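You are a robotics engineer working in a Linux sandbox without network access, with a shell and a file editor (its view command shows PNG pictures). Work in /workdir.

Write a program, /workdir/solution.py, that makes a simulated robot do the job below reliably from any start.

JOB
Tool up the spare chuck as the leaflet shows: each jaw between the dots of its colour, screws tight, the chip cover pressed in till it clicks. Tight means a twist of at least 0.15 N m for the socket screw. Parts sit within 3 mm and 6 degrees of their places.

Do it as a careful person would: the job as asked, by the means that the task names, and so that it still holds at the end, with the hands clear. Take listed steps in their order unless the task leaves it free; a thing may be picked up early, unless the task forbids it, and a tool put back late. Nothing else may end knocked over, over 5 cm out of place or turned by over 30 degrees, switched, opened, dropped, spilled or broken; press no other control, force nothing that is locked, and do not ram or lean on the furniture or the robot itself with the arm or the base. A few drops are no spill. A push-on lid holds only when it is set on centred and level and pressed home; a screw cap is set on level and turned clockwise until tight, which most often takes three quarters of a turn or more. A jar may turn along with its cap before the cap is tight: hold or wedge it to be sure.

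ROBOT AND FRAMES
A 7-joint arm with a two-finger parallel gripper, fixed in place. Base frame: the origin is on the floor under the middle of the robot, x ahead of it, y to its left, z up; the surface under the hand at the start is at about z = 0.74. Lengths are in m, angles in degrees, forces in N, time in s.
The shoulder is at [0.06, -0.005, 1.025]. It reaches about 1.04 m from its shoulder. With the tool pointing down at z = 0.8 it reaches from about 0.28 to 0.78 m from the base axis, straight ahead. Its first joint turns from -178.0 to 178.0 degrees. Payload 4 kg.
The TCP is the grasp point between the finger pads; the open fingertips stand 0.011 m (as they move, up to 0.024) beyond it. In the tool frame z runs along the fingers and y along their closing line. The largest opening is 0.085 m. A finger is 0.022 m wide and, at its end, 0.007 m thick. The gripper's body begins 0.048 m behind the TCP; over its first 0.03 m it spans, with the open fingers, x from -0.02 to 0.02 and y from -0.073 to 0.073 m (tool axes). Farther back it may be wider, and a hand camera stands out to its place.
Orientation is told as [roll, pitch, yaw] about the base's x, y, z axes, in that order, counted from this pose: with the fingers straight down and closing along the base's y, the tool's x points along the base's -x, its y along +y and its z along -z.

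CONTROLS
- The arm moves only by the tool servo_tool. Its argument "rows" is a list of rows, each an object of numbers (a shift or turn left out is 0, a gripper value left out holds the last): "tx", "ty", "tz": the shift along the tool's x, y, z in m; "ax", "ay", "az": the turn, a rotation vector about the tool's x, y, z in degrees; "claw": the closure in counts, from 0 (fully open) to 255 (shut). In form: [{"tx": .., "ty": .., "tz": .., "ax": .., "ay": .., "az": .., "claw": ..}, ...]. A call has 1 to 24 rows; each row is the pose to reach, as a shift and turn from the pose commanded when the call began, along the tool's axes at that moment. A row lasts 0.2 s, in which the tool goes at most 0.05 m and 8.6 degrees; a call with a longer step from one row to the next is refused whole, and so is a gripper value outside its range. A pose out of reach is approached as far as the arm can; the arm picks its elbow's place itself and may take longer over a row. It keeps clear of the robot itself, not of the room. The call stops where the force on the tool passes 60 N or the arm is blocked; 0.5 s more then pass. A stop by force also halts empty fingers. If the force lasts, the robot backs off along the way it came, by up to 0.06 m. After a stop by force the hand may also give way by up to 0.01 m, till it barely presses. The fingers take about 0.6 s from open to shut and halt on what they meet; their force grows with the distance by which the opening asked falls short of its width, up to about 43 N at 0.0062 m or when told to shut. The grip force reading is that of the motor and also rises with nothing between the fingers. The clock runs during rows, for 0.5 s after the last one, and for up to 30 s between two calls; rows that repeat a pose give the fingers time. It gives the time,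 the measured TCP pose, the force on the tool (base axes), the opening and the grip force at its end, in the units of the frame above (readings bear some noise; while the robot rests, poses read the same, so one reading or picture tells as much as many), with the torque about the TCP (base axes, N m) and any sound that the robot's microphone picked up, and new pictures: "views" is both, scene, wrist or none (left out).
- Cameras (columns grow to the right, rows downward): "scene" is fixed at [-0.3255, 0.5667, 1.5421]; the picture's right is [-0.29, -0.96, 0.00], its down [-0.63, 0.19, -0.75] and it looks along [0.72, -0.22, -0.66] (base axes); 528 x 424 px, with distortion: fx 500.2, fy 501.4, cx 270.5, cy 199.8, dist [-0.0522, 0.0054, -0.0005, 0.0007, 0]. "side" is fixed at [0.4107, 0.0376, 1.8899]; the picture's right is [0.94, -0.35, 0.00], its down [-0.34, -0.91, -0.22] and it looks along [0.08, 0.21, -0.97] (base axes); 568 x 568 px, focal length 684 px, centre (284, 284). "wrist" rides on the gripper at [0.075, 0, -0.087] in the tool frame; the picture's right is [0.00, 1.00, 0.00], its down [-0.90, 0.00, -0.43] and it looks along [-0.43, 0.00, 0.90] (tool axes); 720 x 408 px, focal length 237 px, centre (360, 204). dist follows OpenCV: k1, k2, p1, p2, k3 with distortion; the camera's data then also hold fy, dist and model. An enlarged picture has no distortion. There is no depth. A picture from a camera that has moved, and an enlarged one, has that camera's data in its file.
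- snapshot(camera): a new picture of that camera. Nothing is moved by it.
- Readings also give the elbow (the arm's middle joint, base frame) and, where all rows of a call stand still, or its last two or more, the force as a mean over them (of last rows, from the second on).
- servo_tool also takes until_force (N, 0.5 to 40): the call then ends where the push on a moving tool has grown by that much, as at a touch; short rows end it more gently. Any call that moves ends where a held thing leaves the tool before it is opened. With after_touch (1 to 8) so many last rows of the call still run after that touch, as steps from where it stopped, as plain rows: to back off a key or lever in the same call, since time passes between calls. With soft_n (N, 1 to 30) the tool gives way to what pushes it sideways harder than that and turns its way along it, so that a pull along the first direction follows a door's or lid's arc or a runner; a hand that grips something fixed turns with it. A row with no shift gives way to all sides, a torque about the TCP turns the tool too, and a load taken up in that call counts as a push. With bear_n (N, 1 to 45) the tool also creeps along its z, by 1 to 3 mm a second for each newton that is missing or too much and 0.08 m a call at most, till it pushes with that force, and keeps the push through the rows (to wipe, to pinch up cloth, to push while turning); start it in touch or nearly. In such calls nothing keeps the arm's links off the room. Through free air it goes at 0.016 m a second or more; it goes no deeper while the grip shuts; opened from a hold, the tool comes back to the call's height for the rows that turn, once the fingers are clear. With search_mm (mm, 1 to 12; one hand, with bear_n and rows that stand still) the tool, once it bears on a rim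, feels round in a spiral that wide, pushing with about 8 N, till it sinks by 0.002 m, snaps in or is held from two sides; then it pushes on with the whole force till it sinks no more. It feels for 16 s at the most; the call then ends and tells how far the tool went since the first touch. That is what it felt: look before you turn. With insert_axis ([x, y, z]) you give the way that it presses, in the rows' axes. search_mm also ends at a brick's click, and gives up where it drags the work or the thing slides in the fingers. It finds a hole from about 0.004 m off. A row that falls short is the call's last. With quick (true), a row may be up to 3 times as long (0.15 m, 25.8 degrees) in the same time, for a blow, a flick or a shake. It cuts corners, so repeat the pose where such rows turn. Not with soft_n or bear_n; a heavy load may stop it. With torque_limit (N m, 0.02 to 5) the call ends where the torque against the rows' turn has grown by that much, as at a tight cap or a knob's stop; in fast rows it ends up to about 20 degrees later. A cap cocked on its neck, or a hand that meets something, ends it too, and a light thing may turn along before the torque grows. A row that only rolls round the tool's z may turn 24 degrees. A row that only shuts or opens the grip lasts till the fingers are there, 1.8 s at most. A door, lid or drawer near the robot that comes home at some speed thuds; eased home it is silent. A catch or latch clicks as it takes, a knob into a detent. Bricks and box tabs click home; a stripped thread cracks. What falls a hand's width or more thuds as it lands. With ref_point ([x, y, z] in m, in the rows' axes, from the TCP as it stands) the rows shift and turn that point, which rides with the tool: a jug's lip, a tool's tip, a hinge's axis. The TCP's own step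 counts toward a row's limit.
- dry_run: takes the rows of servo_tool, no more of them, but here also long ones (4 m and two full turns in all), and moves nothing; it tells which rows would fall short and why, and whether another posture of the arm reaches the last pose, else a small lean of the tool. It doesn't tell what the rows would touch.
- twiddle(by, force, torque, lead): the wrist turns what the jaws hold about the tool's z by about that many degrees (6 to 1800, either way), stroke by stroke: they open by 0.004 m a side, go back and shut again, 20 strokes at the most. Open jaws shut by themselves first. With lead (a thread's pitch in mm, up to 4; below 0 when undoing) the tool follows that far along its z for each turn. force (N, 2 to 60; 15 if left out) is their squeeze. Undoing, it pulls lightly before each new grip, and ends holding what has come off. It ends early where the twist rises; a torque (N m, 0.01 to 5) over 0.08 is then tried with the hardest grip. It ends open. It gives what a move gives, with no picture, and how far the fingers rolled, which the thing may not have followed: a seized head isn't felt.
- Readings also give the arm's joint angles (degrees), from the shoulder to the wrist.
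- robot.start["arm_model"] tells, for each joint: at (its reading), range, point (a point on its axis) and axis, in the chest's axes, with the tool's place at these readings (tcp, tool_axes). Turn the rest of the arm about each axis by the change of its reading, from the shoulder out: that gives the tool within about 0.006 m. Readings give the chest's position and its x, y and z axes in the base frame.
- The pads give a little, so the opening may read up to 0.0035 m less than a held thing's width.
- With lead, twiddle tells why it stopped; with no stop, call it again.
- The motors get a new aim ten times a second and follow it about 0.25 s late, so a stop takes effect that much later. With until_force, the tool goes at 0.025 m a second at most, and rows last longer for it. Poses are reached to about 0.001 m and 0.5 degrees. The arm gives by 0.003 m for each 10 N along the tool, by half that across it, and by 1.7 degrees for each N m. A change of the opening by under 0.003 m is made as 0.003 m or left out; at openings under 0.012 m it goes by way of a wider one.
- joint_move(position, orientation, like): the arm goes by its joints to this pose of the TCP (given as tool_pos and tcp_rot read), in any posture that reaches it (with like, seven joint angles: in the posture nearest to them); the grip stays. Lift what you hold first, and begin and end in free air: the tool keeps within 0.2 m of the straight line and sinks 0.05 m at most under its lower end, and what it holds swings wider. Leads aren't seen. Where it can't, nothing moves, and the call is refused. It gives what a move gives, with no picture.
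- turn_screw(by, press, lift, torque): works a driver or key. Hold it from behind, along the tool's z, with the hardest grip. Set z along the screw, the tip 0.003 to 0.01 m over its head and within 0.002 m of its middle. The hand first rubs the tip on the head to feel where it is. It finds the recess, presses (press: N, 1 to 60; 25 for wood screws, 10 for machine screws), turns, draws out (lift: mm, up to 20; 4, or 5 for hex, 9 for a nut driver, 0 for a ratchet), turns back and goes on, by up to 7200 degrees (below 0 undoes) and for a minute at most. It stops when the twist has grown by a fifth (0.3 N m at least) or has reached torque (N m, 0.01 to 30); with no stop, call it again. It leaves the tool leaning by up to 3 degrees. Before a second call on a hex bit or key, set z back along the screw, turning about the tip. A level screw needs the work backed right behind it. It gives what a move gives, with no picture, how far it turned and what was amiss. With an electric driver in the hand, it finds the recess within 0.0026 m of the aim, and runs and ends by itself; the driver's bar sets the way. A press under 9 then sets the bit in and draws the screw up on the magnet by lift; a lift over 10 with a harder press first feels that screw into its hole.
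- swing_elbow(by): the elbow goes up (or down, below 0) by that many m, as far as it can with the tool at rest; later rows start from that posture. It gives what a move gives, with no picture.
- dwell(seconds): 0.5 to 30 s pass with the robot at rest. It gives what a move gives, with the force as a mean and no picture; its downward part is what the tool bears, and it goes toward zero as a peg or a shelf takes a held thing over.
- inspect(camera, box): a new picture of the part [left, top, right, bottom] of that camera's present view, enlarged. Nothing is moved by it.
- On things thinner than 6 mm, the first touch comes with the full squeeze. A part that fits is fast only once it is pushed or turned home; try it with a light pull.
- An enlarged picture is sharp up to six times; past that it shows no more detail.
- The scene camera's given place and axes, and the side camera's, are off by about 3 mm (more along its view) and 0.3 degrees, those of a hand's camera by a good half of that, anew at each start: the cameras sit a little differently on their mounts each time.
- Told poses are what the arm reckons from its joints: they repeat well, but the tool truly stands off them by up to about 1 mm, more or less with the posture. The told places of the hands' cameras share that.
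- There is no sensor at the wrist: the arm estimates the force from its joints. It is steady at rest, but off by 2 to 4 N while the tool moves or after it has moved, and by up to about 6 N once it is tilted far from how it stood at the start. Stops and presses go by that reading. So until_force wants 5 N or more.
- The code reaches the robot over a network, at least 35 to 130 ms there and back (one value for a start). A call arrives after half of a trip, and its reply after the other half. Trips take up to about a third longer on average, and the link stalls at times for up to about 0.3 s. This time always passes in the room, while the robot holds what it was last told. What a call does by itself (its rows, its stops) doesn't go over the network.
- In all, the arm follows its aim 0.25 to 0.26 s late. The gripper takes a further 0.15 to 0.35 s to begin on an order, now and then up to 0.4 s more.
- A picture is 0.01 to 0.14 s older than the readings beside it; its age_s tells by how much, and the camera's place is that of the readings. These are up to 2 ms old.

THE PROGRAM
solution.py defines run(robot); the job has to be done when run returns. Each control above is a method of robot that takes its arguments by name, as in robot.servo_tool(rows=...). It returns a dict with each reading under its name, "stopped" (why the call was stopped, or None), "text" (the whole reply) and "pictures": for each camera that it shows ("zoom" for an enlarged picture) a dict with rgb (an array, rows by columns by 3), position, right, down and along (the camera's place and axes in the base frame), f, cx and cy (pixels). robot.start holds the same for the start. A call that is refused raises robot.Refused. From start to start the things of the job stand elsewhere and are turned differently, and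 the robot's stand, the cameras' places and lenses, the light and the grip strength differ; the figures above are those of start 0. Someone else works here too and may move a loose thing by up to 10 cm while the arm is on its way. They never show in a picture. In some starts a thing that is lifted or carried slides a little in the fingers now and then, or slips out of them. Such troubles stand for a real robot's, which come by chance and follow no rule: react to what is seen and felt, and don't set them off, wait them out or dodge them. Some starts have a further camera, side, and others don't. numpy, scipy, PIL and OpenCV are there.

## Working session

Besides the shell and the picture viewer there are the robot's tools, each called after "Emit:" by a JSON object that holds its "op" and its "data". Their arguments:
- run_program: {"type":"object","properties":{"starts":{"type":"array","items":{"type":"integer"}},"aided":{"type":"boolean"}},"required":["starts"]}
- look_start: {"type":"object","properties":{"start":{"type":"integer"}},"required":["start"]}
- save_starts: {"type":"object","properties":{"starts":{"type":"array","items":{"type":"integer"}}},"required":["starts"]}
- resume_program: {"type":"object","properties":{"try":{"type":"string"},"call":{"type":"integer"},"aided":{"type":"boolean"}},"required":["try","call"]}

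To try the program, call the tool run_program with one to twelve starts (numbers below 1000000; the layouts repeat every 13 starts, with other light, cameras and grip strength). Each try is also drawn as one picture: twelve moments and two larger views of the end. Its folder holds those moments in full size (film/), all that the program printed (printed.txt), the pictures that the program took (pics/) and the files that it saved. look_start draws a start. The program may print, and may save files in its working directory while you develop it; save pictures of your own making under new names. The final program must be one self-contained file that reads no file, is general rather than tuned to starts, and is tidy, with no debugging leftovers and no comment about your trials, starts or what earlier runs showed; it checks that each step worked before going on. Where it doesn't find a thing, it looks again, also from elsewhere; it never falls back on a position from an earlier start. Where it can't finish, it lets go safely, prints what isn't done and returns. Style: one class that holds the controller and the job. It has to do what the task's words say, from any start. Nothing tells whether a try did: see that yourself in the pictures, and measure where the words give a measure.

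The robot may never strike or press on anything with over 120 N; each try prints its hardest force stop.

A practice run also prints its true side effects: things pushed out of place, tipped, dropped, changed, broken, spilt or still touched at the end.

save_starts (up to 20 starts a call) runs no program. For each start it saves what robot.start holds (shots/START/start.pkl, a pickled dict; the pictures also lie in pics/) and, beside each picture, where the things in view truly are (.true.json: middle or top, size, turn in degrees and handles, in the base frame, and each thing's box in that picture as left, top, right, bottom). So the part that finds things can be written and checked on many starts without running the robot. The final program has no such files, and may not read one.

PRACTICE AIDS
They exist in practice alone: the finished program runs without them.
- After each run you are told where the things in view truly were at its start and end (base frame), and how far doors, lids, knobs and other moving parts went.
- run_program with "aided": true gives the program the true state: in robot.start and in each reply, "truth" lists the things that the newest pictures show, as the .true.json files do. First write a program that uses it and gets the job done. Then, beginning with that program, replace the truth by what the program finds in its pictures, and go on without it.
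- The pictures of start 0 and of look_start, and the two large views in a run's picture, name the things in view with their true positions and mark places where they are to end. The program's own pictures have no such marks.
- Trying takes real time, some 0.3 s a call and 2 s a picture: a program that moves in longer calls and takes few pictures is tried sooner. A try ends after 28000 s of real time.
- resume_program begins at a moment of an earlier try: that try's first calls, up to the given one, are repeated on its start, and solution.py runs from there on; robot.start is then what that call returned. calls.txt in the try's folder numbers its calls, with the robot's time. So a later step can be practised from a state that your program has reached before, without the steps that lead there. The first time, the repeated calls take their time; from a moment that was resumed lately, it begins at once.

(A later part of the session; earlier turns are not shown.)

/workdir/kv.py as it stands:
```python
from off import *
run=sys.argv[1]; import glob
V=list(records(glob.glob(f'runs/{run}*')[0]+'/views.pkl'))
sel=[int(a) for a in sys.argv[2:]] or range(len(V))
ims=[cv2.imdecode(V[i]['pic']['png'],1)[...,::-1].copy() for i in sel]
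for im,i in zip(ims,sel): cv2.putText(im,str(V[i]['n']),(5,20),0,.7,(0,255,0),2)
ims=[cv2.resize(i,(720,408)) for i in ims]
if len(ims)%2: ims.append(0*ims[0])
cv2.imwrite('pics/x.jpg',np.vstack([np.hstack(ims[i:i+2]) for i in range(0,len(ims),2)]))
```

```bash
cd /workdir && cut -c1-230 runs/039_start741/out.txt | sed -n 30,260p | grep -v "colour 0.9\|colour 1.00"
```

```text
  70  107.7    < let_go chip cover@[0.4426 0.5616 0.7548]/l0/s1.60 cpu 0.0
  70  107.7    > sits chip cover
  72  109.4      > shows chip cover [view] None
  72  109.4        fit shows COVER share 0.54 mm [-0.01 -0.3  -0.  ] deg [0.   0.   0.07]
  72  109.4      < shows True cpu 0.0
  72  109.4    < sits True cpu 0.1
  72  109.4  > do jaw key (red)
  72  109.4    > choose jaw key (red)
  72  109.4    < choose plan(jaw key@[0.2589 0.3334 0.7478]/l0/s1.40 cost 14 tilt 0 open 0.032 tool <[0.2589 0.3334 0.7721] [180.    0.   32.6]>) cpu 0.5
  74  113.8    > review [view]
  74  113.8    < review [jaw key@[0.2586 0.3334 0.7478]/l0/s1.56, jaw key@[0.3185 0.3085 0.7478]/l0/s1.48] cpu 0.3
  74  113.8    > grip plan(jaw key@[0.2586 0.3334 0.7478]/l0/s1.56 cost 9 tilt 0 open 0.032 tool <[0.2586 0.3334 0.7721] [180.   0.  34.]>)
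  77  117.4      fit track KEY share 0.60 mm [0.34 0.06 0.  ] deg [0.   0.   0.28]
  80  122.0    < grip <[0.5305 0.3886 0.8128] [ 0.   0.  44.8]> cpu 0.1
  80  122.0    > insert <[0.5305 0.3886 0.8128] [ 0.   0.  44.8]>
  82  126.7      fit measure_hold KEY share 0.64 mm [-0.06 -0.16 -0.27] deg [-0.01  0.1  -0.01]
  82  126.7      fit measure_hold KEY share 0.41 mm [-0.69 -0.07 -1.71] deg [-0.03  0.33  0.02]
  82  126.7      fit measure_hold KEY share 0.06 mm [ 0.12 -0.    0.31] deg [ 0.01  0.12 -0.02]
  83  126.7      fit measure_seat CHUCK share 0.50 mm [0.07 0.19 0.04] deg [ 0.  0. -0.]
  87  131.2    > let_go
  89  133.7    < let_go jaw key@[0.259  0.3335 0.7478]/l0/s1.56 cpu 0.0
  89  133.7    > sits jaw key (red)
  91  135.4      > shows jaw key (red) [view] None
  91  135.4        fit shows KEY share 0.52 mm [-0.06  0.07 -0.  ] deg [0.   0.   0.15]
  91  135.4      < shows True cpu 0.0
  91  135.4    < sits True cpu 0.1
  91  135.4  > do jaw key (yellow)
  91  135.4    > choose jaw key (yellow)
  91  135.4    < choose plan(jaw key@[0.3185 0.3085 0.7478]/l0/s1.48 cost 11 tilt 0 open 0.032 tool <[0.3185 0.3085 0.7721] [180.    0.  138.4]>) cpu 0.4
  93  139.3    > review [view]
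  93  139.3    < review [jaw key@[0.3186 0.3084 0.7478]/l0/s1.49] cpu 0.2
  93  139.3    > grip plan(jaw key@[0.3186 0.3084 0.7478]/l0/s1.49 cost 8 tilt 0 open 0.032 tool <[0.3186 0.3084 0.7721] [180.    0.  137.6]>)
  96  142.7      fit track KEY share 0.46 mm [-0.06  0.07  0.  ] deg [0.   0.   0.47]
  99  147.5    < grip <[0.5124 0.3217 0.8128] [  0.    0.  104.8]> cpu 0.1
  99  147.5    > insert <[0.5124 0.3217 0.8128] [  0.    0.  104.8]>
 101  151.3      fit measure_hold KEY share 0.64 mm [ 0.19 -0.12  0.04] deg [ 0.02  0.39 -0.05]
 101  151.3      fit measure_hold KEY share 0.51 mm [-0.47 -0.02 -1.37] deg [-0.01  0.62  0.  ]
 101  151.3      fit measure_hold KEY share 0.25 mm [-0.49  0.17 -1.31] deg [ 0.02  0.5  -0.02]
 102  151.3      fit measure_seat CHUCK share 0.57 mm [-0.02  0.27  0.04] deg [0. 0. 0.]
 107  156.0      fit measure_hold KEY share 0.52 mm [ 0.1  -0.03 -0.19] deg [ 0.02 -0.43 -0.02]
 107  156.0      fit measure_hold KEY share 0.45 mm [-0.51  0.07 -1.66] deg [ 0.03  0.22 -0.04]
 107  156.0      fit measure_hold KEY share 0.11 mm [-0.52  0.15 -1.49] deg [-0.01  0.71  0.05]
 109  157.3      fit measure_hold KEY share 0.48 mm [ 0.08 -0.01 -0.07] deg [-0.   -0.02  0.01]
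 109  157.3      fit measure_hold KEY share 0.47 mm [-0.53  0.09 -1.59] deg [ 0.03  0.5  -0.03]
 109  157.3      fit measure_hold KEY share 0.16 mm [-0.53  0.15 -1.51] deg [0.02 0.8  0.01]
 110  160.3    > let_go
 112  162.8    < let_go jaw key@[0.3185 0.3084 0.7478]/l0/s1.49 cpu 0.0
 112  162.8    > sits jaw key (yellow)
 114  164.4      > shows jaw key (yellow) [view] None
 114  164.4        fit shows KEY share 0.67 mm [-0.12 -0.14  0.  ] deg [0.   0.   0.12]
 114  164.4      < shows True cpu 0.0
 114  164.4    < sits True cpu 0.1
 114  164.4  > do jaw key (blue)
 114  164.4    > choose jaw key (blue)
 114  164.4    < choose plan(jaw key@[0.5325 0.4889 0.7478]/l0/s1.34 cost 27 tilt 0 open 0.024 tool <[0.5325 0.4889 0.7723] [-180.     0.  -104.3]>) cpu 0.4
 117  171.9    > review [view]
 117  171.9    < review [jaw key@[0.5324 0.4895 0.7478]/l0/s1.41] cpu 0.2
 117  171.9    > grip plan(jaw key@[0.5324 0.4895 0.7478]/l0/s1.41 cost 18 tilt 0 open 0.024 tool <[0.5324 0.4895 0.7723] [-180.     0.   -98.3]>)
 120  175.7      fit track KEY share 0.55 mm [ 0.37 -0.21  0.  ] deg [0.   0.   0.41]
 123  180.5    < grip <[0.4636 0.3708 0.8128] [  0.    0.  164.8]> cpu 0.1
 123  180.5    > insert <[0.4636 0.3708 0.8128] [  0.    0.  164.8]>
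 126  185.9      fit measure_hold KEY share 0.64 mm [-0.05 -0.13 -0.42] deg [-0.02  0.92 -0.01]
 126  185.9      fit measure_hold KEY share 0.27 mm [-0.11 -0.02 -0.28] deg [ 0.01 -0.03 -0.02]
 126  185.9      fit measure_hold KEY share 0.06 mm [-0.53  0.01 -1.32] deg [ 0.03  1.04 -0.03]
 127  185.9      fit measure_seat CHUCK share 0.49 mm [-0.11 -0.28  0.  ] deg [0.   0.   0.02]
 131  190.5    > let_go
 133  193.0    < let_go jaw key@[0.5328 0.4892 0.7478]/l0/s1.41 cpu 0.0
 133  193.0    > sits jaw key (blue)
 136  196.2      > shows jaw key (blue) [view] None
 136  196.2        fit shows KEY share 0.44 mm [-0.01 -0.15 -0.  ] deg [ 0.    0.   -0.04]
 136  196.2      < shows True cpu 0.0
 136  196.2    < sits True cpu 0.1
 136  196.2  > do jaw (red)
 136  196.2    > choose jaw (red)
 136  196.2    < choose plan(red jaw@[0.3206 0.4383 0.7578]/l0/s1.48 cost 6 tilt 0 open 0.042 tool <[0.317  0.4301 0.774 ] [180.    0.   66.4]>) cpu 0.1
 139  202.3    > review [view]
 139  202.3    < review [red jaw@[0.3204 0.4392 0.7578]/l0/s1.41] cpu 0.4
 139  202.3    > grip plan(red jaw@[0.3204 0.4392 0.7578]/l0/s1.41 cost 1 tilt 0 open 0.042 tool <[0.3169 0.4309 0.774 ] [180.   0.  67.]>)
 142  206.0      fit track JAW share 0.47 mm [ 0.17 -0.14  0.  ] deg [ 0.    0.   -0.05]
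 145  211.3    < grip <[0.549  0.4069 0.8198] [ 0.   0.  44.8]> cpu 0.1
 145  211.3    > insert <[0.549  0.4069 0.8198] [ 0.   0.  44.8]>
 147  215.5      fit measure_hold JAW share 0.46 mm [-0.21 -0.    0.04] deg [-0.07 -0.35  0.17]
 147  215.5      fit measure_hold JAW share 0.43 mm [-0.38 -0.01 -2.15] deg [-0.09 -0.19  0.16]
 147  215.5      fit measure_hold JAW share 0.18 mm [-0.72  0.1  -1.83] deg [-0.04  1.8   0.11]
 148  215.5      fit measure_seat CHUCK share 0.39 mm [0.08 0.16 0.03] deg [0. 0. 0.]
 152  220.2    > let_go
 154  222.7    < let_go red jaw@[0.3206 0.439  0.7578]/l0/s1.41 cpu 0.0
 154  222.7    > sits jaw (red)
 156  224.1      > shows jaw (red) [view] None
 156  224.1        fit shows JAW share 0.33 mm [-0.18  0.28  0.  ] deg [ 0.    0.   -0.09]
 156  224.1      < shows True cpu 0.0
 156  224.1    < sits True cpu 0.1
 156  224.1  > do jaw (yellow)
 156  224.1    > choose jaw (yellow)
 156  224.1    < choose plan(yellow jaw@[0.2887 0.7301 0.7578]/l0/s1.42 cost 27 tilt 14 open 0.036 tool <[0.3027 0.7228 0.7858] [180.  -14.   79.7]>) cpu 0.2
 158  227.6    > review [view]
 158  227.6    < review [yellow jaw@[0.2885 0.7302 0.7578]/l0/s1.42] cpu 0.3
 158  227.6    > grip plan(yellow jaw@[0.2885 0.7302 0.7578]/l0/s1.42 cost 27 tilt 14 open 0.036 tool <[0.3026 0.7234 0.7858] [180.  -14.   81.4]>)
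 161  231.3      fit track JAW share 0.35 mm [0.04 0.31 0.  ] deg [0.   0.   0.15]
 164  236.1    < grip <[0.1651 0.6096 0.7398] [  0.   0. 180.]> cpu 0.1
 164  236.1    > set_down <[0.1651 0.6096 0.7398] [  0.   0. 180.]>
 166  239.7      fit measure_hold JAW share 0.48 mm [ 0.04 -0.16  0.12] deg [-0.12 -0.24  0.1 ]
 166  239.7      fit measure_hold JAW share 0.42 mm [-0.22 -0.12 -1.52] deg [-0.    0.16 -0.02]
 166  239.7      fit measure_hold JAW share 0.24 mm [-0.38  0.04 -0.46] deg [-0.02 -1.05 -0.18]
 168  242.7      > let_go
 170  245.2      < let_go yellow jaw@[0.2885 0.7305 0.7578]/l0/s1.42 cpu 0.0
 170  245.2  > do jaw (yellow)
 170  245.2    > choose jaw (yellow)
 170  245.2    < choose plan(yellow jaw@[0.1781 0.6096 0.7578]/l0/s1.42 cost 9 tilt 0 open 0.042 tool <[0.1871 0.6096 0.774 ] [180.   0.   0.]>) cpu 0.1
 172  248.6    > review [view]
 172  248.6    < review [yellow jaw@[0.1784 0.6098 0.7578]/l0/s1.38] cpu 0.3
 172  248.6    > grip plan(yellow jaw@[0.1784 0.6098 0.7578]/l0/s1.38 cost 6 tilt 0 open 0.042 tool <[0.1874 0.6097 0.774 ] [180.    0.   -0.3]>)
 175  252.4      fit track JAW share 0.40 mm [ 0.02 -0.    0.  ] deg [0.   0.   0.46]
 178  257.5    < grip <[0.5191 0.2966 0.8198] [  0.    0.  -75.2]> cpu 0.1
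 178  257.5    > insert <[0.5191 0.2966 0.8198] [  0.    0.  -75.2]>
 181  265.9      fit measure_hold JAW share 0.37 mm [ 0.09 -0.2  -0.07] deg [-0.13 -0.45  0.13]
 181  265.9      fit measure_hold JAW share 0.37 mm [-0.31 -0.16 -1.96] deg [-0.01  0.08  0.12]
 181  265.9      fit measure_hold JAW share 0.12 mm [-0.76  0.07 -1.81] deg [ 0.07 -1.34 -0.05]
 182  265.9      fit measure_seat CHUCK share 0.56 mm [-0.13 -0.02 -0.02] deg [0.   0.   0.02]
 186  270.7    > let_go
 188  273.5    < let_go yellow jaw@[0.1784 0.6098 0.7578]/l0/s1.38 cpu 0.0
 188  273.5    > sits jaw (yellow)
 190  274.9      > shows jaw (yellow) [view] None
 190  274.9        fit shows JAW share 0.45 mm [ 0.08 -0.29 -0.  ] deg [ 0.    0.   -0.01]
 190  274.9      < shows True cpu 0.0
 190  274.9    < sits True cpu 0.1
 190  274.9  > do jaw (blue)
 190  274.9    > choose jaw (blue)
 190  274.9    < choose plan(blue jaw@[0.3386 0.6278 0.7578]/l0/s1.26 cost 10 tilt 0 open 0.042 tool <[0.331  0.6229 0.774 ] [180.    0.   32.7]>) cpu 0.1
 192  278.0    > review [view]
 192  278.0    < review [blue jaw@[0.3369 0.6279 0.7578]/l0/s1.38] cpu 0.3
 192  278.0    > grip plan(blue jaw@[0.3369 0.6279 0.7578]/l0/s1.38 cost 6 tilt 0 open 0.042 tool <[0.3294 0.6228 0.774 ] [180.    0.   33.9]>)
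 195  281.6      fit track JAW share 0.33 mm [0.2 0.1 0. ] deg [0.   0.   0.05]
 198  286.9    < grip <[0.4385 0.3776 0.8198] [  0.    0.  164.8]> cpu 0.1
 198  286.9    > insert <[0.4385 0.3776 0.8198] [  0.    0.  164.8]>
 201  292.7      fit measure_hold JAW share 0.50 mm [-0.03 -0.1   0.38] deg [-0.02 -0.03 -0.02]
 201  292.7      fit measure_hold JAW share 0.48 mm [-0.12 -0.09 -1.93] deg [-0.03  0.02 -0.07]
 201  292.7      fit measure_hold JAW share 0.27 mm [-0.98 -0.25 -1.68] deg [ 0.09  0.35 -0.3 ]
 202  292.7      fit measure_seat CHUCK share 0.41 mm [-0.45 -0.22 -0.03] deg [ 0.    0.   -0.04]
 207  297.4      fit measure_hold JAW share 0.49 mm [-0.03 -0.02  0.03] deg [-0.06  0.19  0.05]
 207  297.4      fit measure_hold JAW share 0.30 mm [-0.23  0.01 -2.08] deg [ 0.    0.42 -0.01]
 207  297.4      fit measure_hold JAW share 0.31 mm [-1.03  0.09 -1.75] deg [-0.03  0.82  0.09]
 209  298.8      fit measure_hold JAW share 0.42 mm [-0.    0.   -0.01] deg [-0.    0.08 -0.03]
 209  298.8      fit measure_hold JAW share 0.26 mm [-0.25  0.05 -1.93] deg [ 0.05  0.53 -0.12]
 209  298.8      fit measure_hold JAW share 0.27 mm [-1.    0.09 -1.73] deg [-0.01  0.91  0.04]
 210  316.5    > let_go
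 212  319.4    < let_go blue jaw@[0.3371 0.628  0.7578]/l0/s1.38 cpu 0.0
 212  319.4    > sits jaw (blue)
 215  322.2      > shows jaw (blue) [view] None
 215  322.2        fit shows JAW share 0.18 mm [-0.33 -3.15  0.  ] deg [0.   0.   0.63]
 215  322.2      < shows False cpu 0.0
 218  330.8      > shows jaw (blue) [view] None
 218  330.8        fit shows JAW share 0.29 mm [-0.29 -2.42  0.  ] deg [ 0.    0.   -0.22]
 218  330.8      < shows False cpu 0.0
 222  339.4      > shows jaw (blue) [view] None
 222  339.4        fit shows JAW share 0.19 mm [-0.69 -3.21 -0.  ] deg [0.   0.   0.27]
 222  339.4      < shows False cpu 0.0
 222  339.4    < sits False cpu 0.3
 222  339.4  ! FAIL do RuntimeError('it does not sit in its place')
jaw (blue): it does not sit in its place
 222  339.4  > recover
 223  340.8    > audit
 237  362.6      > shows jaw (blue) [view, view, view, view, view, view]
 237  362.6        fit shows JAW share 0.22 mm [-0.64 -2.35  0.  ] deg [0.   0.   0.62]
 237  362.6      < shows False cpu 0.1
 237  362.6      > strays blue jaw [view, view, view, view, view, view]
 237  362.6        colour 0.53
 237  362.6        colour 0.50
 237  362.6        colour 0.14
 237  362.6      < strays [blue jaw@[0.4243 0.3803 0.8248]/l7/s0.18] cpu 24.6
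 237  362.6      > shows chip cover [view, view, view, view, view, view]
 237  362.6        fit shows COVER share 0.51 mm [-0.05  0.01  0.  ] deg [0.   0.   0.02]
 237  362.6      < shows True cpu 0.1
 237  362.6      > shows jaw key (blue) [view, view, view, view, view, view]
 237  362.6        fit shows KEY share 0.09 mm [ 1.42 -1.18 -0.  ] deg [ 0.    0.   -0.11]
 237  362.6      < shows False cpu 0.1
 237  362.6      > sits jaw key (blue)
 240  390.9        > shows jaw key (blue) [view] None
 240  390.9          fit shows KEY share 0.06 mm [-1.44  0.61 -0.  ] deg [ 0.    0.   -0.07]
 240  390.9        < shows False cpu 0.0
 243  400.0        > shows jaw key (blue) [view] None
 243  400.0          fit shows KEY share 0.07 mm [-0.71 -2.64 -0.  ] deg [ 0.    0.   -0.06]
 243  400.0        < shows False cpu 0.0
 247  409.4        > shows jaw key (blue) [view] None
 247  409.4          fit shows KEY share 0.09 mm [-1.29 -0.04 -0.  ] deg [ 0.    0.   -0.23]
 247  409.4        < shows False cpu 0.0
 247  409.4      < sits False cpu 0.3
 247  409.4      > shows jaw (red) [view, view, view, view, view, view]
 247  409.4        fit shows JAW share 0.38 mm [-0.15  0.07  0.  ] deg [ 0.    0.   -0.28]
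 247  409.4      < shows True cpu 0.1
 247  409.4      > shows jaw (yellow) [view, view, view, view, view, view]
 247  409.4        fit shows JAW share 0.40 mm [ 0.1  -0.45 -0.  ] deg [0.   0.   0.05]
 247  409.4      < shows True cpu 0.1
 247  409.4  > do jaw key (blue)
 247  409.4    > choose jaw key (blue)
 247  409.4      > search jaw key [0.4636 0.3708 0.8208]
 263  434.3        > strays jaw key [view, view, view, view, view, view]
 263  434.3          colour 0.18
 263  434.3          colour 0.10
 263  434.3          colour 0.19
 263  434.3          colour 0.21
 263  434.3          colour 0.19
 263  434.3        < strays [] cpu 7.8
 263  434.3        > review [view, view, view, view, view, view]
 263  434.3        < review [screw@[0.3955 0.2167 0.7454]/l83/s1.27, screw@[0.4832 0.2324 0.7454]/l83/s1.19] cpu 1.3
 271  461.0        > review [view, view, view]
 271  461.0        < review [screw@[0.3949 0.2164 0.7454]/l83/s1.41, screw@[0.4833 0.2316 0.7454]/l83/s1.20] cpu 0.7
 288  480.4        > review [view, view, view, view, view, view, view, view]
 288  480.4        < review [stop post@[0.7723 0.0702 0.7653]/l0/s1.41, stop post@[0.5093 0.0409 0.7653]/l0/s1.35, stop post@[ 0.622  -0.0142  0.7653]/l0/s1.34, screw@[0.3965 0.2158 0.7454]/l83/s1.21, screw@[0.4839 0.2321 0.7454]/
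 305  507.3        > review [view, view, view, view, view, view, view, view]
 305  507.3        < review [stop post@[0.7725 0.0691 0.7653]/l0/s1.54, stop post@[ 0.6216 -0.0146  0.7653]/l0/s1.37, stop post@[0.5091 0.0421 0.7653]/l0/s1.36, screw@[0.6259 0.0565 0.7623]/l0/s1.19, screw@[0.3966 0.2164 0.7454]/l
 320  528.5        > review [view, view, view, view, view, view, view]
 320  528.5        < review [stop post@[0.5095 0.0405 0.7653]/l0/s1.48, stop post@[ 0.6222 -0.0144  0.7653]/l0/s1.47, stop post@[0.772  0.0702 0.7653]/l0/s1.45, screw@[0.4834 0.2322 0.7454]/l83/s1.23, screw@[0.3959 0.2161 0.7454]/
 320  528.5    ! FAIL choose RuntimeError('it was not found')
 320  528.5  ! FAIL do RuntimeError('it was not found')
```

```bash
cd /workdir && python3 kv.py 039_start745 0 1 2 3 4 5 6 7 && cat src/c_vision.py
```

```text
    # ------------------------------------------------------------ pictures

    def develop(self, picture, tool, opening):
        """A picture with the hand's pose, prepared for finding edges and colours."""
        rgb = picture["rgb"].astype(np.float32)
        red, green, blue = cv2.split(np.log(cv2.GaussianBlur(rgb, (0, 0), 0.8) + 6))
        tone = np.dstack([red - green, blue - green, green])
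        sample = tone[::4, ::4]
        woody = (np.abs(sample[..., :2] - self.wood[:2]) < (0.08, 0.11)).all(2)
        wood = np.median(sample[woody], axis=0) if woody.mean() > 0.2 else self.wood
        if self.chuck is None:
            self.wood = wood
        u, v, light = cv2.split((tone - wood).astype(np.float32))
        neutral = (v > 0.2) & (v < 0.5) & (u < -0.08)
        colours = {
            "red": (u > 0.3) & (u + v > 0.28),
            "orange": (u > 0.27) & (u + v < 0.28),
            "blue": (v > 0.5) & (u < -0.3),
            "yellow": ((v < -0.24) & (u < 0.27)) | ((u + 0.5 * v < -0.15) & (v < 0.24) & (light > 0.2)),
            "dark": (neutral & (light < -0.1)) | ((light < -1.0) & (np.abs(v - 0.2) < 0.35) & (u < 0.25)),
            "grey": neutral & (light > -0.25),
            "wood": (np.abs(u + 0.4 * v) < 0.08) & (np.abs(v) < 0.19) & (light > -0.9),
            "paper": (v > 0.12) & (u < -0.1) & (light > 0.2),
        }
        return Record(tool=tool, fingers=(finger_shape(opening), tool), colours=colours, focal=picture["f"],
                      centre=np.array([picture["cx"], picture["cy"]]) - 0.5, size=np.array(rgb.shape[1::-1]),
                      soft=cv2.GaussianBlur(np.sqrt(rgb), (0, 0), 0.9))

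    def eye(self, view):
        return (view.tool @ self.mount)[:3, 3]

    def project(self, view, points):
        local = apply(inv(view.tool @ self.mount), points)
        return local[..., :2] / np.maximum(local[..., 2:], 0.01) * view.focal + view.centre

    def locate(self, view, pixel, height):
        """The point at this height that a pixel shows."""
        camera = view.tool @ self.mount
        ray = camera[:3, :3] @ np.r_[(pixel - view.centre) / view.focal, 1]
        return camera[:3, 3] + ray * (height - camera[2, 3]) / min(ray[2], -0.05)

    def in_sight(self, view, points, blockers=()):
        """Which points lie in the picture, with neither a finger nor one of the blockers in front."""
        pixels = self.project(view, points)
        seen = ((pixels > 3) & (pixels < view.size - 4)).all(1)
        eye = self.eye(view)
        for form, at in (view.fingers, *blockers):
            back = inv(at)
            seen[seen] = free_way(form, apply(back, eye), apply(back, points[seen]), 0.7 * MM) == 1
        return seen

    def silhouette(self, view, things, grow=0):
        """The mask of the pixels that some placed shapes cover."""
        mask = np.zeros(view.size[::-1], np.uint8)
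        for form, at in things:
            for corners in form.corners:
                pixels = self.project(view, apply(at, corners)).clip(-9000, 9000)
                hull = cv2.convexHull(pixels.round().astype(np.int32))
                cv2.fillConvexPoly(mask, hull, 1)
                if grow:
                    cv2.polylines(mask, [hull], True, 1, 2 * grow)
        return mask > 0

    def colour_at(self, views, colour, points, blockers=()):
        """For each point, how many of these pictures show it in this colour, and how many show it at all."""
        hits, sights = np.zeros((2, len(points)))
        for view in views:
            seen = self.in_sight(view, points, blockers)
            columns, rows = self.project(view, points[seen]).round().astype(int).T
            hits[seen] += view.colours[colour][rows, columns]
            sights += seen
        return hits, sights

    def colour_share(self, views, part, at, blockers):
        """How much of the upper side of a part, so placed, these pictures show in its colour."""
        hits, sights = self.colour_at(views, KINDS[part.kind].colour, upper_side(part.form, at), blockers)
        return hits.sum() / max(1, sights.sum())

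    def bare_share(self, views, spot, radii):
        """How much of these circles (mm) round a point some picture shows as bare bench."""
        points = spot + np.vstack([ring(circle(radius, sides=12), 0) for radius in radii]) * MM
        return np.mean(self.colour_at(views, "wood", points)[0] > 0)

    # ------------------------------------------------------------ fitting shapes to edges

    def outline(self, view, form, at, blockers=()):
        """Points on the visible edges of a placed shape, and the edges' directions."""
        eye = apply(inv(at), self.eye(view))
        sight = eye - form.points
        left, right = (sight * form.left).sum(1) > 0, (sight * form.right).sum(1) > 0
        keep = (left != right) | (left & form.crease)
        keep[keep] = free_way(form, eye, form.points[keep], -0.15 * MM) == 1
        keep[keep] = self.in_sight(view, apply(at, form.points[keep]), blockers)
        return apply(at, form.points[keep]), form.tangents[keep] @ at[:3, :3].T

    def probe(self, view, form, at, axes, blockers):
        """Edge pixels, their normals, and how they move with the shape (6) and the camera mount (6)."""
        points, tangents = self.outline(view, form, at, blockers)
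        pixels = self.project(view, points)
        runs = self.project(view, points + 1e-4 * tangents) - pixels
        normals = runs[:, ::-1] * (1, -1) / np.maximum(norm(runs, axis=1), 1e-9)[:, None]
        slope = np.stack([((self.project(view, points + 1e-5 * axis) - pixels) * normals).sum(1) / 1e-5
                          for axis in np.eye(3)], 1)
        columns = []
        for frame, sign in ((axes, 1), (view.tool @ self.mount, -1)):
            moment = np.radians(np.cross(points - frame[:3, 3], slope))
            columns += [sign * slope @ frame[:3, :3], sign * moment @ frame[:3, :3]]
        return pixels, normals, np.hstack(columns)

    @staticmethod
    def contrast(view, pixels, normals, offsets):
        """The picture's contrast across each edge, at these offsets along its normal."""
        step = offsets[1] - offsets[0]
        offsets = np.r_[offsets[0] - step, offsets, offsets[-1] + step]
        line = pixels[:, None] + offsets[:, None] * normals[:, None]
        side = normals[:, None, ::-1] * (1.2, -1.2)
        values = sum(cv2.remap(view.soft, (line + k * side).astype(np.float32), None, cv2.INTER_LINEAR,
                               borderMode=cv2.BORDER_REPLICATE) for k in (-1, 0, 1)) / 3
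        return norm(values[:, 2:] - values[:, :-2], axis=2)

    def fit(self, views, form, guess, slack, axes=None, blockers=(), calibrate=False):
        """Moves a shape until its edges lie on those of the pictures.

        slack tells how unsure the guess is, along (mm) and about (degrees) the axes, which are upright
        and through the shape's middle unless given. Returns the pose and the share of its edges found.
        """
        axes = pose(apply(guess, form.middle)) if axes is None else axes
        mount_slack = (2, 2, 2, 0.3, 0.3, 0.3) if calibrate else (0,) * 6
        sigma = np.r_[slack, mount_slack] * np.tile(np.repeat((MM, 1), 3), 2)
        mount, state, share = self.mount, np.zeros(12), 0.0
        at = guess
        for scale, span in ((1, 0), (0.3, 0), (0, 3), (0, 2), (0, 1.5)):
            probes = [(view, *self.probe(view, form, at, axes, blockers)) for view in views]
            probes = [probe for probe in probes if len(probe[1])]
            if sum(len(probe[1]) for probe in probes) < 12:
                break
            slopes = np.vstack([probe[3] for probe in probes]) * sigma
            span = span or np.clip(2.5 * scale * np.sqrt((slopes ** 2).sum(1).mean()), 3, 80)
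            offsets = np.linspace(-span, span, 2 * int(min(2 * span, 24)) + 1)
            strength = np.vstack([self.contrast(*probe[:3], offsets) for probe in probes])
            if scale:
                state += self.vote(slopes, offsets, strength, scale, state)
            else:
                change, share = self.adjust(slopes, offsets, strength, state)
                state += change
            move = state * sigma
            at = axes @ twisted(move[:3], move[3:6]) @ inv(axes) @ guess
            self.mount = mount @ twisted(move[6:9], move[9:])
        return at, share

    @staticmethod
    def vote(slopes, offsets, strength, scale, state):
        """Of many trial moves, the one that brings the most edge points onto contrast."""
        some = slice(None, None, 1 + len(slopes) // 300)
        merit = cv2.GaussianBlur((strength / (strength + 0.6))[some], (9, 1), 1.5)
        merit = np.pad(merit, ((0, 0), (1, 1)), constant_values=np.median(merit))
        trials = np.random.default_rng(0).normal(size=(1200, 12)) * np.linspace(0, 1.3 * scale, 1200)[:, None] ** 0.5
        trials *= (scale / 1.3) ** 0.5 * slopes.any(0)
        index = np.rint((slopes[some] @ trials.T - offsets[0]) / (offsets[1] - offsets[0])).astype(int)
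        score = np.take_along_axis(merit, index.clip(-1, len(offsets)) + 1, 1).mean(0)
        return trials[np.argmax(score - 0.003 * ((trials + state) ** 2).sum(1))]

    @staticmethod
    def adjust(slopes, offsets, strength, state):
        """The least-squares move onto the nearest contrast peaks, and the share of points that fit it."""
        rows = np.arange(len(slopes))
        peak = np.argmax((strength * np.exp(-0.5 * (offsets / offsets[-1]) ** 2))[:, 1:-1], 1) + 1
        before, top, after = (strength[rows, peak + k] for k in (-1, 0, 1))
        found = (top > 0.1) & (top >= before) & (top >= after)
        error = offsets[peak] + 0.25 * ((before - after) / np.minimum(before - 2 * top + after, -1e-6)).clip(-1, 1)
        change = np.zeros(12)
        for _ in range(4):
            weight = found * top / (top + 0.2) / (1 + ((error - slopes @ change) / (0.3 * offsets[-1])) ** 2)
            weighted = slopes.T * weight * 0.3
            change = np.linalg.solve(weighted @ slopes + np.eye(12), weighted @ error - state)
        return change, np.mean(found & (np.abs(error - slopes @ change) < 1))

    # ------------------------------------------------------------ finding the fixed things

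    @staticmethod
    def blobs(mask):
        """Area, centre and box (left, top, width, height) of each patch in a mask."""
        _, _, stats, centres = cv2.connectedComponentsWithStats(mask.astype(np.uint8), connectivity=4)
        return [(stat[4], centre, stat[:4]) for stat, centre in zip(stats[1:], centres[1:]) if stat[4] >= 12]

    def dot_pairs(self, view):
        """For each pair of like dots: its colour, and the chuck's centre and station angle that it suggests."""
        pairs = []
        for colour in ("red", "blue", "yellow"):
            dots = []
            for area, pixel, _ in self.blobs(view.colours[colour]):
                dot = self.locate(view, pixel, self.bench + 0.07)
                if 0.005 < np.sqrt(area) * norm(dot - self.eye(view)) / view.focal < 0.018:
                    dots.append(dot)
            for first, second in permutations(dots, 2):
                if abs(norm(second - first) - 0.05) < 0.004:
                    angle = heading(second - first) - 90
                    pairs.append((colour, (first + second) / 2 - 0.064 * along(angle), angle))
        return pairs

    def spot_chuck(self, views):
        """The chuck's pose and the angle of each colour's station on it, or None."""
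        pairs = [pair for view in views for pair in self.dot_pairs(view)]
        for _, centre, angle in pairs:
            stations = {colour: 120 * round(wrapped(turn - angle) / 120) for colour, other, turn in pairs
                        if norm(other - centre) < 0.015 and abs(wrapped(3 * (turn - angle))) < 25}
            if len(set(stations.values())) == 3:
                at, share = self.fit(views, CHUCK, pose(centre, yaw=angle), (4, 4, 0, 0, 0, 3))
                if share > 0.15:
                    return at, stations
        return None

    def chart(self, views, colour, height, blockers=()):
        """Outlines of the patches of the plane at this height that most pictures show in this colour."""
        steps = np.arange(-0.55, 0.55, 0.003)
        cells = np.dstack([*np.meshgrid(steps, steps), np.zeros((len(steps),) * 2)]) + (*self.chuck[:2, 3], height)
        total, seen = np.zeros((2, *cells.shape[:2]))
        for view in views:
            layer = view.colours[colour].astype(np.uint8)
            layer[self.silhouette(view, [(CHUCK, self.chuck)], 3)] = 0
            layer[self.silhouette(view, [view.fingers, *blockers], 3) | view.colours["orange"]] = 2
            value = cv2.remap(layer, self.project(view, cells).astype(np.float32), None, cv2.INTER_NEAREST,
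                              borderValue=2)
            total += value == 1
            seen += value < 2
        mask = cv2.morphologyEx((total > 0.6 * seen).astype(np.uint8), cv2.MORPH_OPEN, np.ones((2, 2)))
        contours = cv2.findContours(mask, cv2.RETR_EXTERNAL, cv2.CHAIN_APPROX_NONE)[0]
        return [cells[line[:, 0, 1], line[:, 0, 0], :2].astype(np.float32) for line in contours]

    def best_fit(self, views, form, guesses, slack):
        """The best fit from several guesses, as a list that is empty if there is no fair one."""
        fits = [self.fit(views, form, guess, slack, blockers=[(CHUCK, self.chuck)]) for guess in guesses]
        return [(form, at) for at, share in sorted(fits, key=lambda fit: -fit[1])[:1] if share > 0.1]

    def find_fixtures(self, views):
        """The parts holder, the hex key in its holder and the leaflet, as placed shapes."""
        fixtures = []
        for form, height, size in ((HOLDER, 0.02, (0.104, 0.15)), (HEX_KEY, 0.04, (0.08, 0.09))):
            guesses = []
            for patch in self.chart(views, "blue", self.bench + height):
                centre, sides, angle = cv2.minAreaRect(patch)
                if np.abs(np.sort(sides) - size).max() < 0.03:
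                    guesses += [pose((*centre, self.bench), yaw=angle + turn) for turn in (0, 90)]
            if form is HEX_KEY:  # its holder is nearly square: the handle tells its turn
                handle = np.linspace((-0.03, 0, 0.111), (0.03, 0, 0.111), 13)
                guesses = sorted(guesses, key=lambda at: self.colour_at(views, "orange", apply(at, handle))[0].sum())[-1:]
            fixtures += self.best_fit(views, form, guesses, (5, 5, 0, 0, 0, 4))
        patches = [patch for patch in self.chart(views, "paper", self.bench) if norm(np.ptp(patch, axis=0)) > 0.1]
        guesses = []
        if patches:
            hull = cv2.convexHull(np.vstack(patches))
            hull = cv2.approxPolyDP(hull, 0.008, True)[:, 0].astype(float)
            for first, second in zip(hull, np.roll(hull, 1, 0)):
                yaw = heading(second - first) + 180
                if norm(second - first) > 0.15 and apply(inv(pose((*first, 0), yaw=yaw)), self.chuck[:3, 3])[1] < 0:
                    guesses += [pose((*end, self.bench), yaw=yaw) @ pose((side * 0.21, 0, 0))
                                for end, side in ((first, -1), (second, 1))]
        return fixtures + self.best_fit(views, LEAFLET, guesses, (8, 4, 0, 0, 0, 2))

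    def find_spots(self, views):
        """Points on the open bench, within easy reach, where a part may be set down."""
        spots = [np.r_[self.shoulder[:2], self.bench] + radius * along(heading(self.chuck[:3, 3] - self.shoulder) + turn)
                 for radius, turn in product((0.42, 0.47, 0.52, 0.57, 0.62), range(-60, 61, 5))]
        return [spot for spot in spots if self.bare_share(views, spot, (15, 30, 50)) == 1]

    # ------------------------------------------------------------ finding the parts

    def placings(self, view, kind, signed, box, floor, rest):
        """Where in the box a part so resting covers a mask best: one placing, and one turned well away from it."""
        form, half = KINDS[kind].form, 22
        rested = resting(form, *rest)
        pixel = box[:2] + (box[2:] - 1) / 2
        height = floor + apply(rested, form.middle)[2]
        spot = self.locate(view, pixel, height)
        reach = np.ptp(self.project(view, spot + form.radius * np.vstack([np.eye(3), -np.eye(3)])), axis=0).max() / 2
        scale = min(1.5, 16 / reach)
        size = (box[2:] * scale / 2).astype(int) + half + 4
        patch = cv2.warpAffine(signed, np.c_[np.eye(2) * scale, size - pixel * scale], tuple(2 * size + 1))
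        solids = [apply(rested, corners) for corners in form.corners]
        if form is KEY:  # its sides mirror the bench: only the upper face is grey
            solids = [corners[corners[:, 2] > corners[:, 2].max() - MM] for corners in solids]
        results = []
        for yaw in range(0, 1 if KINDS[kind].same is ANY_YAW and lean(rested) < 1 else 180 if form is KEY else 360, 15):
            at = pose((*spot[:2], floor), yaw=yaw)
            inside = np.zeros((2 * half + 1,) * 2, np.uint8)
            for corners in solids:
                pixels = (self.project(view, apply(at, corners)) - pixel) * scale + half
                cv2.fillConvexPoly(inside, cv2.convexHull(np.rint(pixels * 16).astype(np.int32)), 1, shift=4)
            rim = cv2.dilate(inside, np.ones((5, 5))) - inside
            kernel = (inside / max(1, inside.sum()) - rim / max(1, rim.sum())).astype(np.float32) / 2
            _, match, _, corner = cv2.minMaxLoc(cv2.matchTemplate(patch, kernel, cv2.TM_CCORR))
            results.append((match, yaw, at, pixel + (np.array(corner) + half - size) / scale))
        results.sort(key=lambda result: -result[0])
        others = [result for result in results if abs(wrapped(result[1] - results[0][1])) > 60]
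        return [Record(kind=kind, form=form, match=match, usual=rest in KINDS[kind].rests[:1], rough=False,
                       at=shifted(at @ rested, self.locate(view, centre, height) - spot))
                for match, _, at, centre in results[:1] + others[:1]]

    def holder_holes(self):
        """The bottoms of the parts holder's holes."""
        return [apply(at, (x * MM, y * MM, 0.006)) for form, at in self.fixtures if form is HOLDER
                for x, y in HOLDER_HOLES]

    def holder_hole(self, point, within):
        return next((hole for hole in self.holder_holes() if norm((hole - point)[:2]) < within), None)

    def explain(self, view, colour, signed, box, blockers):
        """The part that explains a patch of colour best, or None."""
        spot = self.locate(view, box[:2] + box[2:] / 2, self.bench + 0.03)
        hole = self.holder_hole(spot, 0.014)
        raised = any(form is HOLDER and distance(form, apply(inv(at), [spot - 0.02 * UP]))[0] < 0
                     for form, at in self.fixtures)
        options = [option for kind, traits in KINDS.items() if traits.colour == colour for rest in traits.rests
                   for option in self.placings(view, kind, signed, box, self.bench + 0.02 * raised, rest)]
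        if colour == "dark" and hole is not None:
            options = [option for option in options if option.usual]
            for option in self.placings(view, "screw", signed, box, hole[2], (0, 0)):
                option.at, option.match = pose(hole), option.match + 0.2
                options.append(option)
        options.sort(key=lambda option: -option.match - 0.1 * option.usual)
        parts = [option for option in options[:5] if option.match > max(0.5, options[0].match - 0.15)
                 and self.confirm(view, option, blockers)]
        return max(parts, key=lambda part: part.score, default=None)

    def confirm(self, view, part, blockers):
        """Fits a supposed part to the picture's edges and scores it; false if it cannot be there."""
        points = apply(part.at, part.form.points[::4])
        depth = min(distance(form, apply(inv(at), points)).min() for form, at in blockers)
        if depth < -0.005 and self.holder_hole(part.at[:3, 3], 0.001) is None:
            return False
        if self.in_sight(view, points, blockers).mean() < 0.45:
            return False
        part.at, part.share = self.fit([view], part.form, part.at, (1.5, 1.5, 0, 0, 0, 5), blockers=blockers)
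        part.score = part.match + part.share + 0.12 * part.usual
        return part.share > 0.2 and part.score > 1.0

    @staticmethod
    def bench_mask(view):
        """The pixels that surely lie within the bench's edges."""
        wood = cv2.morphologyEx(view.colours["wood"].astype(np.uint8), cv2.MORPH_OPEN, np.ones((5, 5)))
        mask = np.zeros_like(wood)
        if lines := cv2.findContours(wood, cv2.RETR_EXTERNAL, cv2.CHAIN_APPROX_SIMPLE)[0]:
            cv2.fillConvexPoly(mask, cv2.convexHull(max(lines, key=cv2.contourArea)), 1)
        return cv2.erode(mask, np.ones((5, 5))) > 0

    def detect(self, view):
        """All loose parts that a picture shows."""
        blockers = self.obstacles(loose=False) + [(part.form, part.at) for part in self.loose if part.rough]
        covered = self.silhouette(view, [view.fingers, *(thing for thing in blockers if thing[0] is not HOLDER)], 2)
        holder = self.silhouette(view, [thing for thing in blockers if thing[0] is HOLDER], 3)
        drab = ((view.colours["dark"] | view.colours["grey"]) & ~covered).astype(np.uint8)
        _, labels, stats, centres = cv2.connectedComponentsWithStats(drab, connectivity=4)
        floor = np.array([self.patch_width(view, stat[4], centre) > 0.07 for stat, centre in zip(stats, centres)])
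        floor = (cv2.dilate(floor[labels] * drab, np.ones((5, 5))) > 0) & ~self.bench_mask(view)
        ground = view.colours["wood"] | (view.colours["blue"] & holder)
        parts = []
        for colour in ("red", "blue", "yellow", "dark", "grey"):
            mask = view.colours[colour]
            masked = mask & (covered | floor | (holder & (colour == "blue")))
            if colour == "grey":
                masked |= mask & self.silhouette(view, [(part.form, part.at) for part in parts], 2)
            tried = set()
            while True:
                signed = np.where(mask, ~masked, -1.0 * ground).astype(np.float32)
                boxes = [box for area, pixel, box in self.blobs(mask & ~masked)
                         if 0.007 < self.patch_width(view, area, pixel) < 0.08 and tuple(box) not in tried]
                tried |= {tuple(box) for box in boxes}
                fresh = [part for box in boxes if (part := self.explain(view, colour, signed, box, blockers))]
                if not fresh:
                    break
                masked |= self.silhouette(view, [(part.form, part.at) for part in fresh], 3) & mask
                parts += fresh
        return [part for part in parts if norm(part.at[:2, 3] - self.shoulder[:2]) < 1.0]

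    def track(self, view, part, least_edges, least_colour):
        """Corrects a known part's pose from a picture; false if too little of its edges or colour is there."""
        blockers = self.obstacles(but=part)
        part.at, share = self.fit([view], part.form, part.at, (1, 1, 0, 0, 0, 2), blockers=blockers)
        return share > least_edges and self.colour_share([view], part, part.at, blockers) > least_colour

    def patch_width(self, view, area, pixel):
        """The side of the square, on the bench, that covers as many pixels."""
        spot = self.locate(view, pixel, self.bench + 0.015)
        return np.sqrt(area) * apply(inv(view.tool @ self.mount), spot)[2] / view.focal

    def newcomers(self, view, before):
        """The mask of unknown things that have come onto the chuck since an earlier picture from the same place."""
        square = apply(self.chuck, ring(circle(80, sides=4), 0) * MM)
        warp = cv2.getPerspectiveTransform(*(self.project(one, square).astype(np.float32) for one in (before, view)))
        old = cv2.warpPerspective(before.soft, warp, view.size.tolist(), borderMode=cv2.BORDER_REPLICATE)
        now, then = (norm(np.dstack(np.gradient(soft, axis=(0, 1))), axis=2) for soft in (view.soft, old))
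        fresh = now - 1.3 * cv2.dilate(then, np.ones((5, 5))) > 0.22
        fresh &= ~self.silhouette(view, [view.fingers, *self.obstacles()[1:]], 4)
        fresh = cv2.morphologyEx(fresh.astype(np.uint8), cv2.MORPH_CLOSE, np.ones((9, 9)))
        for line in cv2.findContours(fresh, cv2.RETR_EXTERNAL, cv2.CHAIN_APPROX_SIMPLE)[0]:
            cv2.fillConvexPoly(fresh, cv2.convexHull(line), 1)
        return fresh.astype(np.float32)

    def fit_anyhow(self, kind, views, spots):
        """A part that lies at one of these points, leaning in any way, in a list that is empty if none fits."""
        form, things = KINDS[kind].form, self.obstacles()
        fits = [(pose(spot, yaw=yaw) @ resting(form, *rest), 0) for spot in spots for rest in KINDS[kind].rests
                for yaw in range(0, 1 if KINDS[kind].same is ANY_YAW and rest[1] == 0 else 360, 30)]

        def merit(fit):
            return fit[1] * np.mean([self.in_sight(view, apply(fit[0], form.every), things) for view in views]) ** 0.5
        for slack in ((4, 4, 4, 8, 8, 12), (3, 3, 4, 12, 12, 8), (2, 2, 2, 6, 6, 6)):
            fits = sorted((self.fit(views, form, at, slack, blockers=things) for at, _ in fits), key=merit)[::-1][:6]
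        parts = [Record(kind=kind, form=form, at=at, score=share, rough=True) for at, share in fits]
        return [part for part in parts if part.score > 0.15 and self.colour_share(views, part, part.at, things) > 0.5
                and all(distance(other, apply(inv(at), [middle(part)]))[0] > 0 for other, at in things)][:1]

    def strays(self, kind, views):
        """A part that lies on or against the chuck, in a list: its shape is fitted where things are new."""
        tops = apply(self.chuck, np.mgrid[-120:121:2, -120:121:2, 80:81].reshape(3, -1).T * MM)
        fall = (self.bench - tops[0, 2]) * UP
        share = np.min([free_way(form, apply(inv(at), tops), apply(inv(at), tops + fall))
                        for form, at in self.obstacles()], axis=0)
        floor = (tops + share[:, None] * fall).reshape(121, 121, 3)
        news = sum(cv2.remap(self.newcomers(view, before), self.project(view, floor + 0.012 * UP).astype(np.float32),
                             None, cv2.INTER_LINEAR) for view, before in zip(views, self.bare_views))
        news, high = cv2.GaussianBlur(news, (0, 0), KINDS[kind].form.radius / MM / 5), floor[..., 2] > self.bench + 0.05
        return self.fit_anyhow(kind, views, [floor[level][news[level].argmax()] for level in (high, ~high)
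                                             if news[level].max() > 1.2])

    def suspects(self, kind, views):
        """Points on the bench that show a kind's colour where no known thing is; the likeliest in size come first."""
        size = KINDS[kind].form.radius
        patches = self.chart(views, KINDS[kind].colour, self.bench + 0.01, self.obstacles()[1:])
        circles = [cv2.minEnclosingCircle(patch) for patch in patches]
        spots = [np.r_[centre, self.bench] for centre, radius in sorted(circles, key=lambda one: abs(one[1] - size))
                 if 0.3 * size < radius < 1.6 * size and 0.3 < norm(centre - self.shoulder[:2]) < 0.85]
        return [spot for spot in spots if self.bare_share(views, spot, (size / MM + 5, size / MM + 15)) > 0.6]

    def obstacles(self, loose=True, but=None):
        """The placed shapes on the bench."""
        parts = self.fitted() + (self.loose if loose else [])
        fixed = [] if self.chuck is None else [(CHUCK, self.chuck), *self.fixtures]
        return fixed + [(part.form, part.at) for part in parts if part is not but]
```

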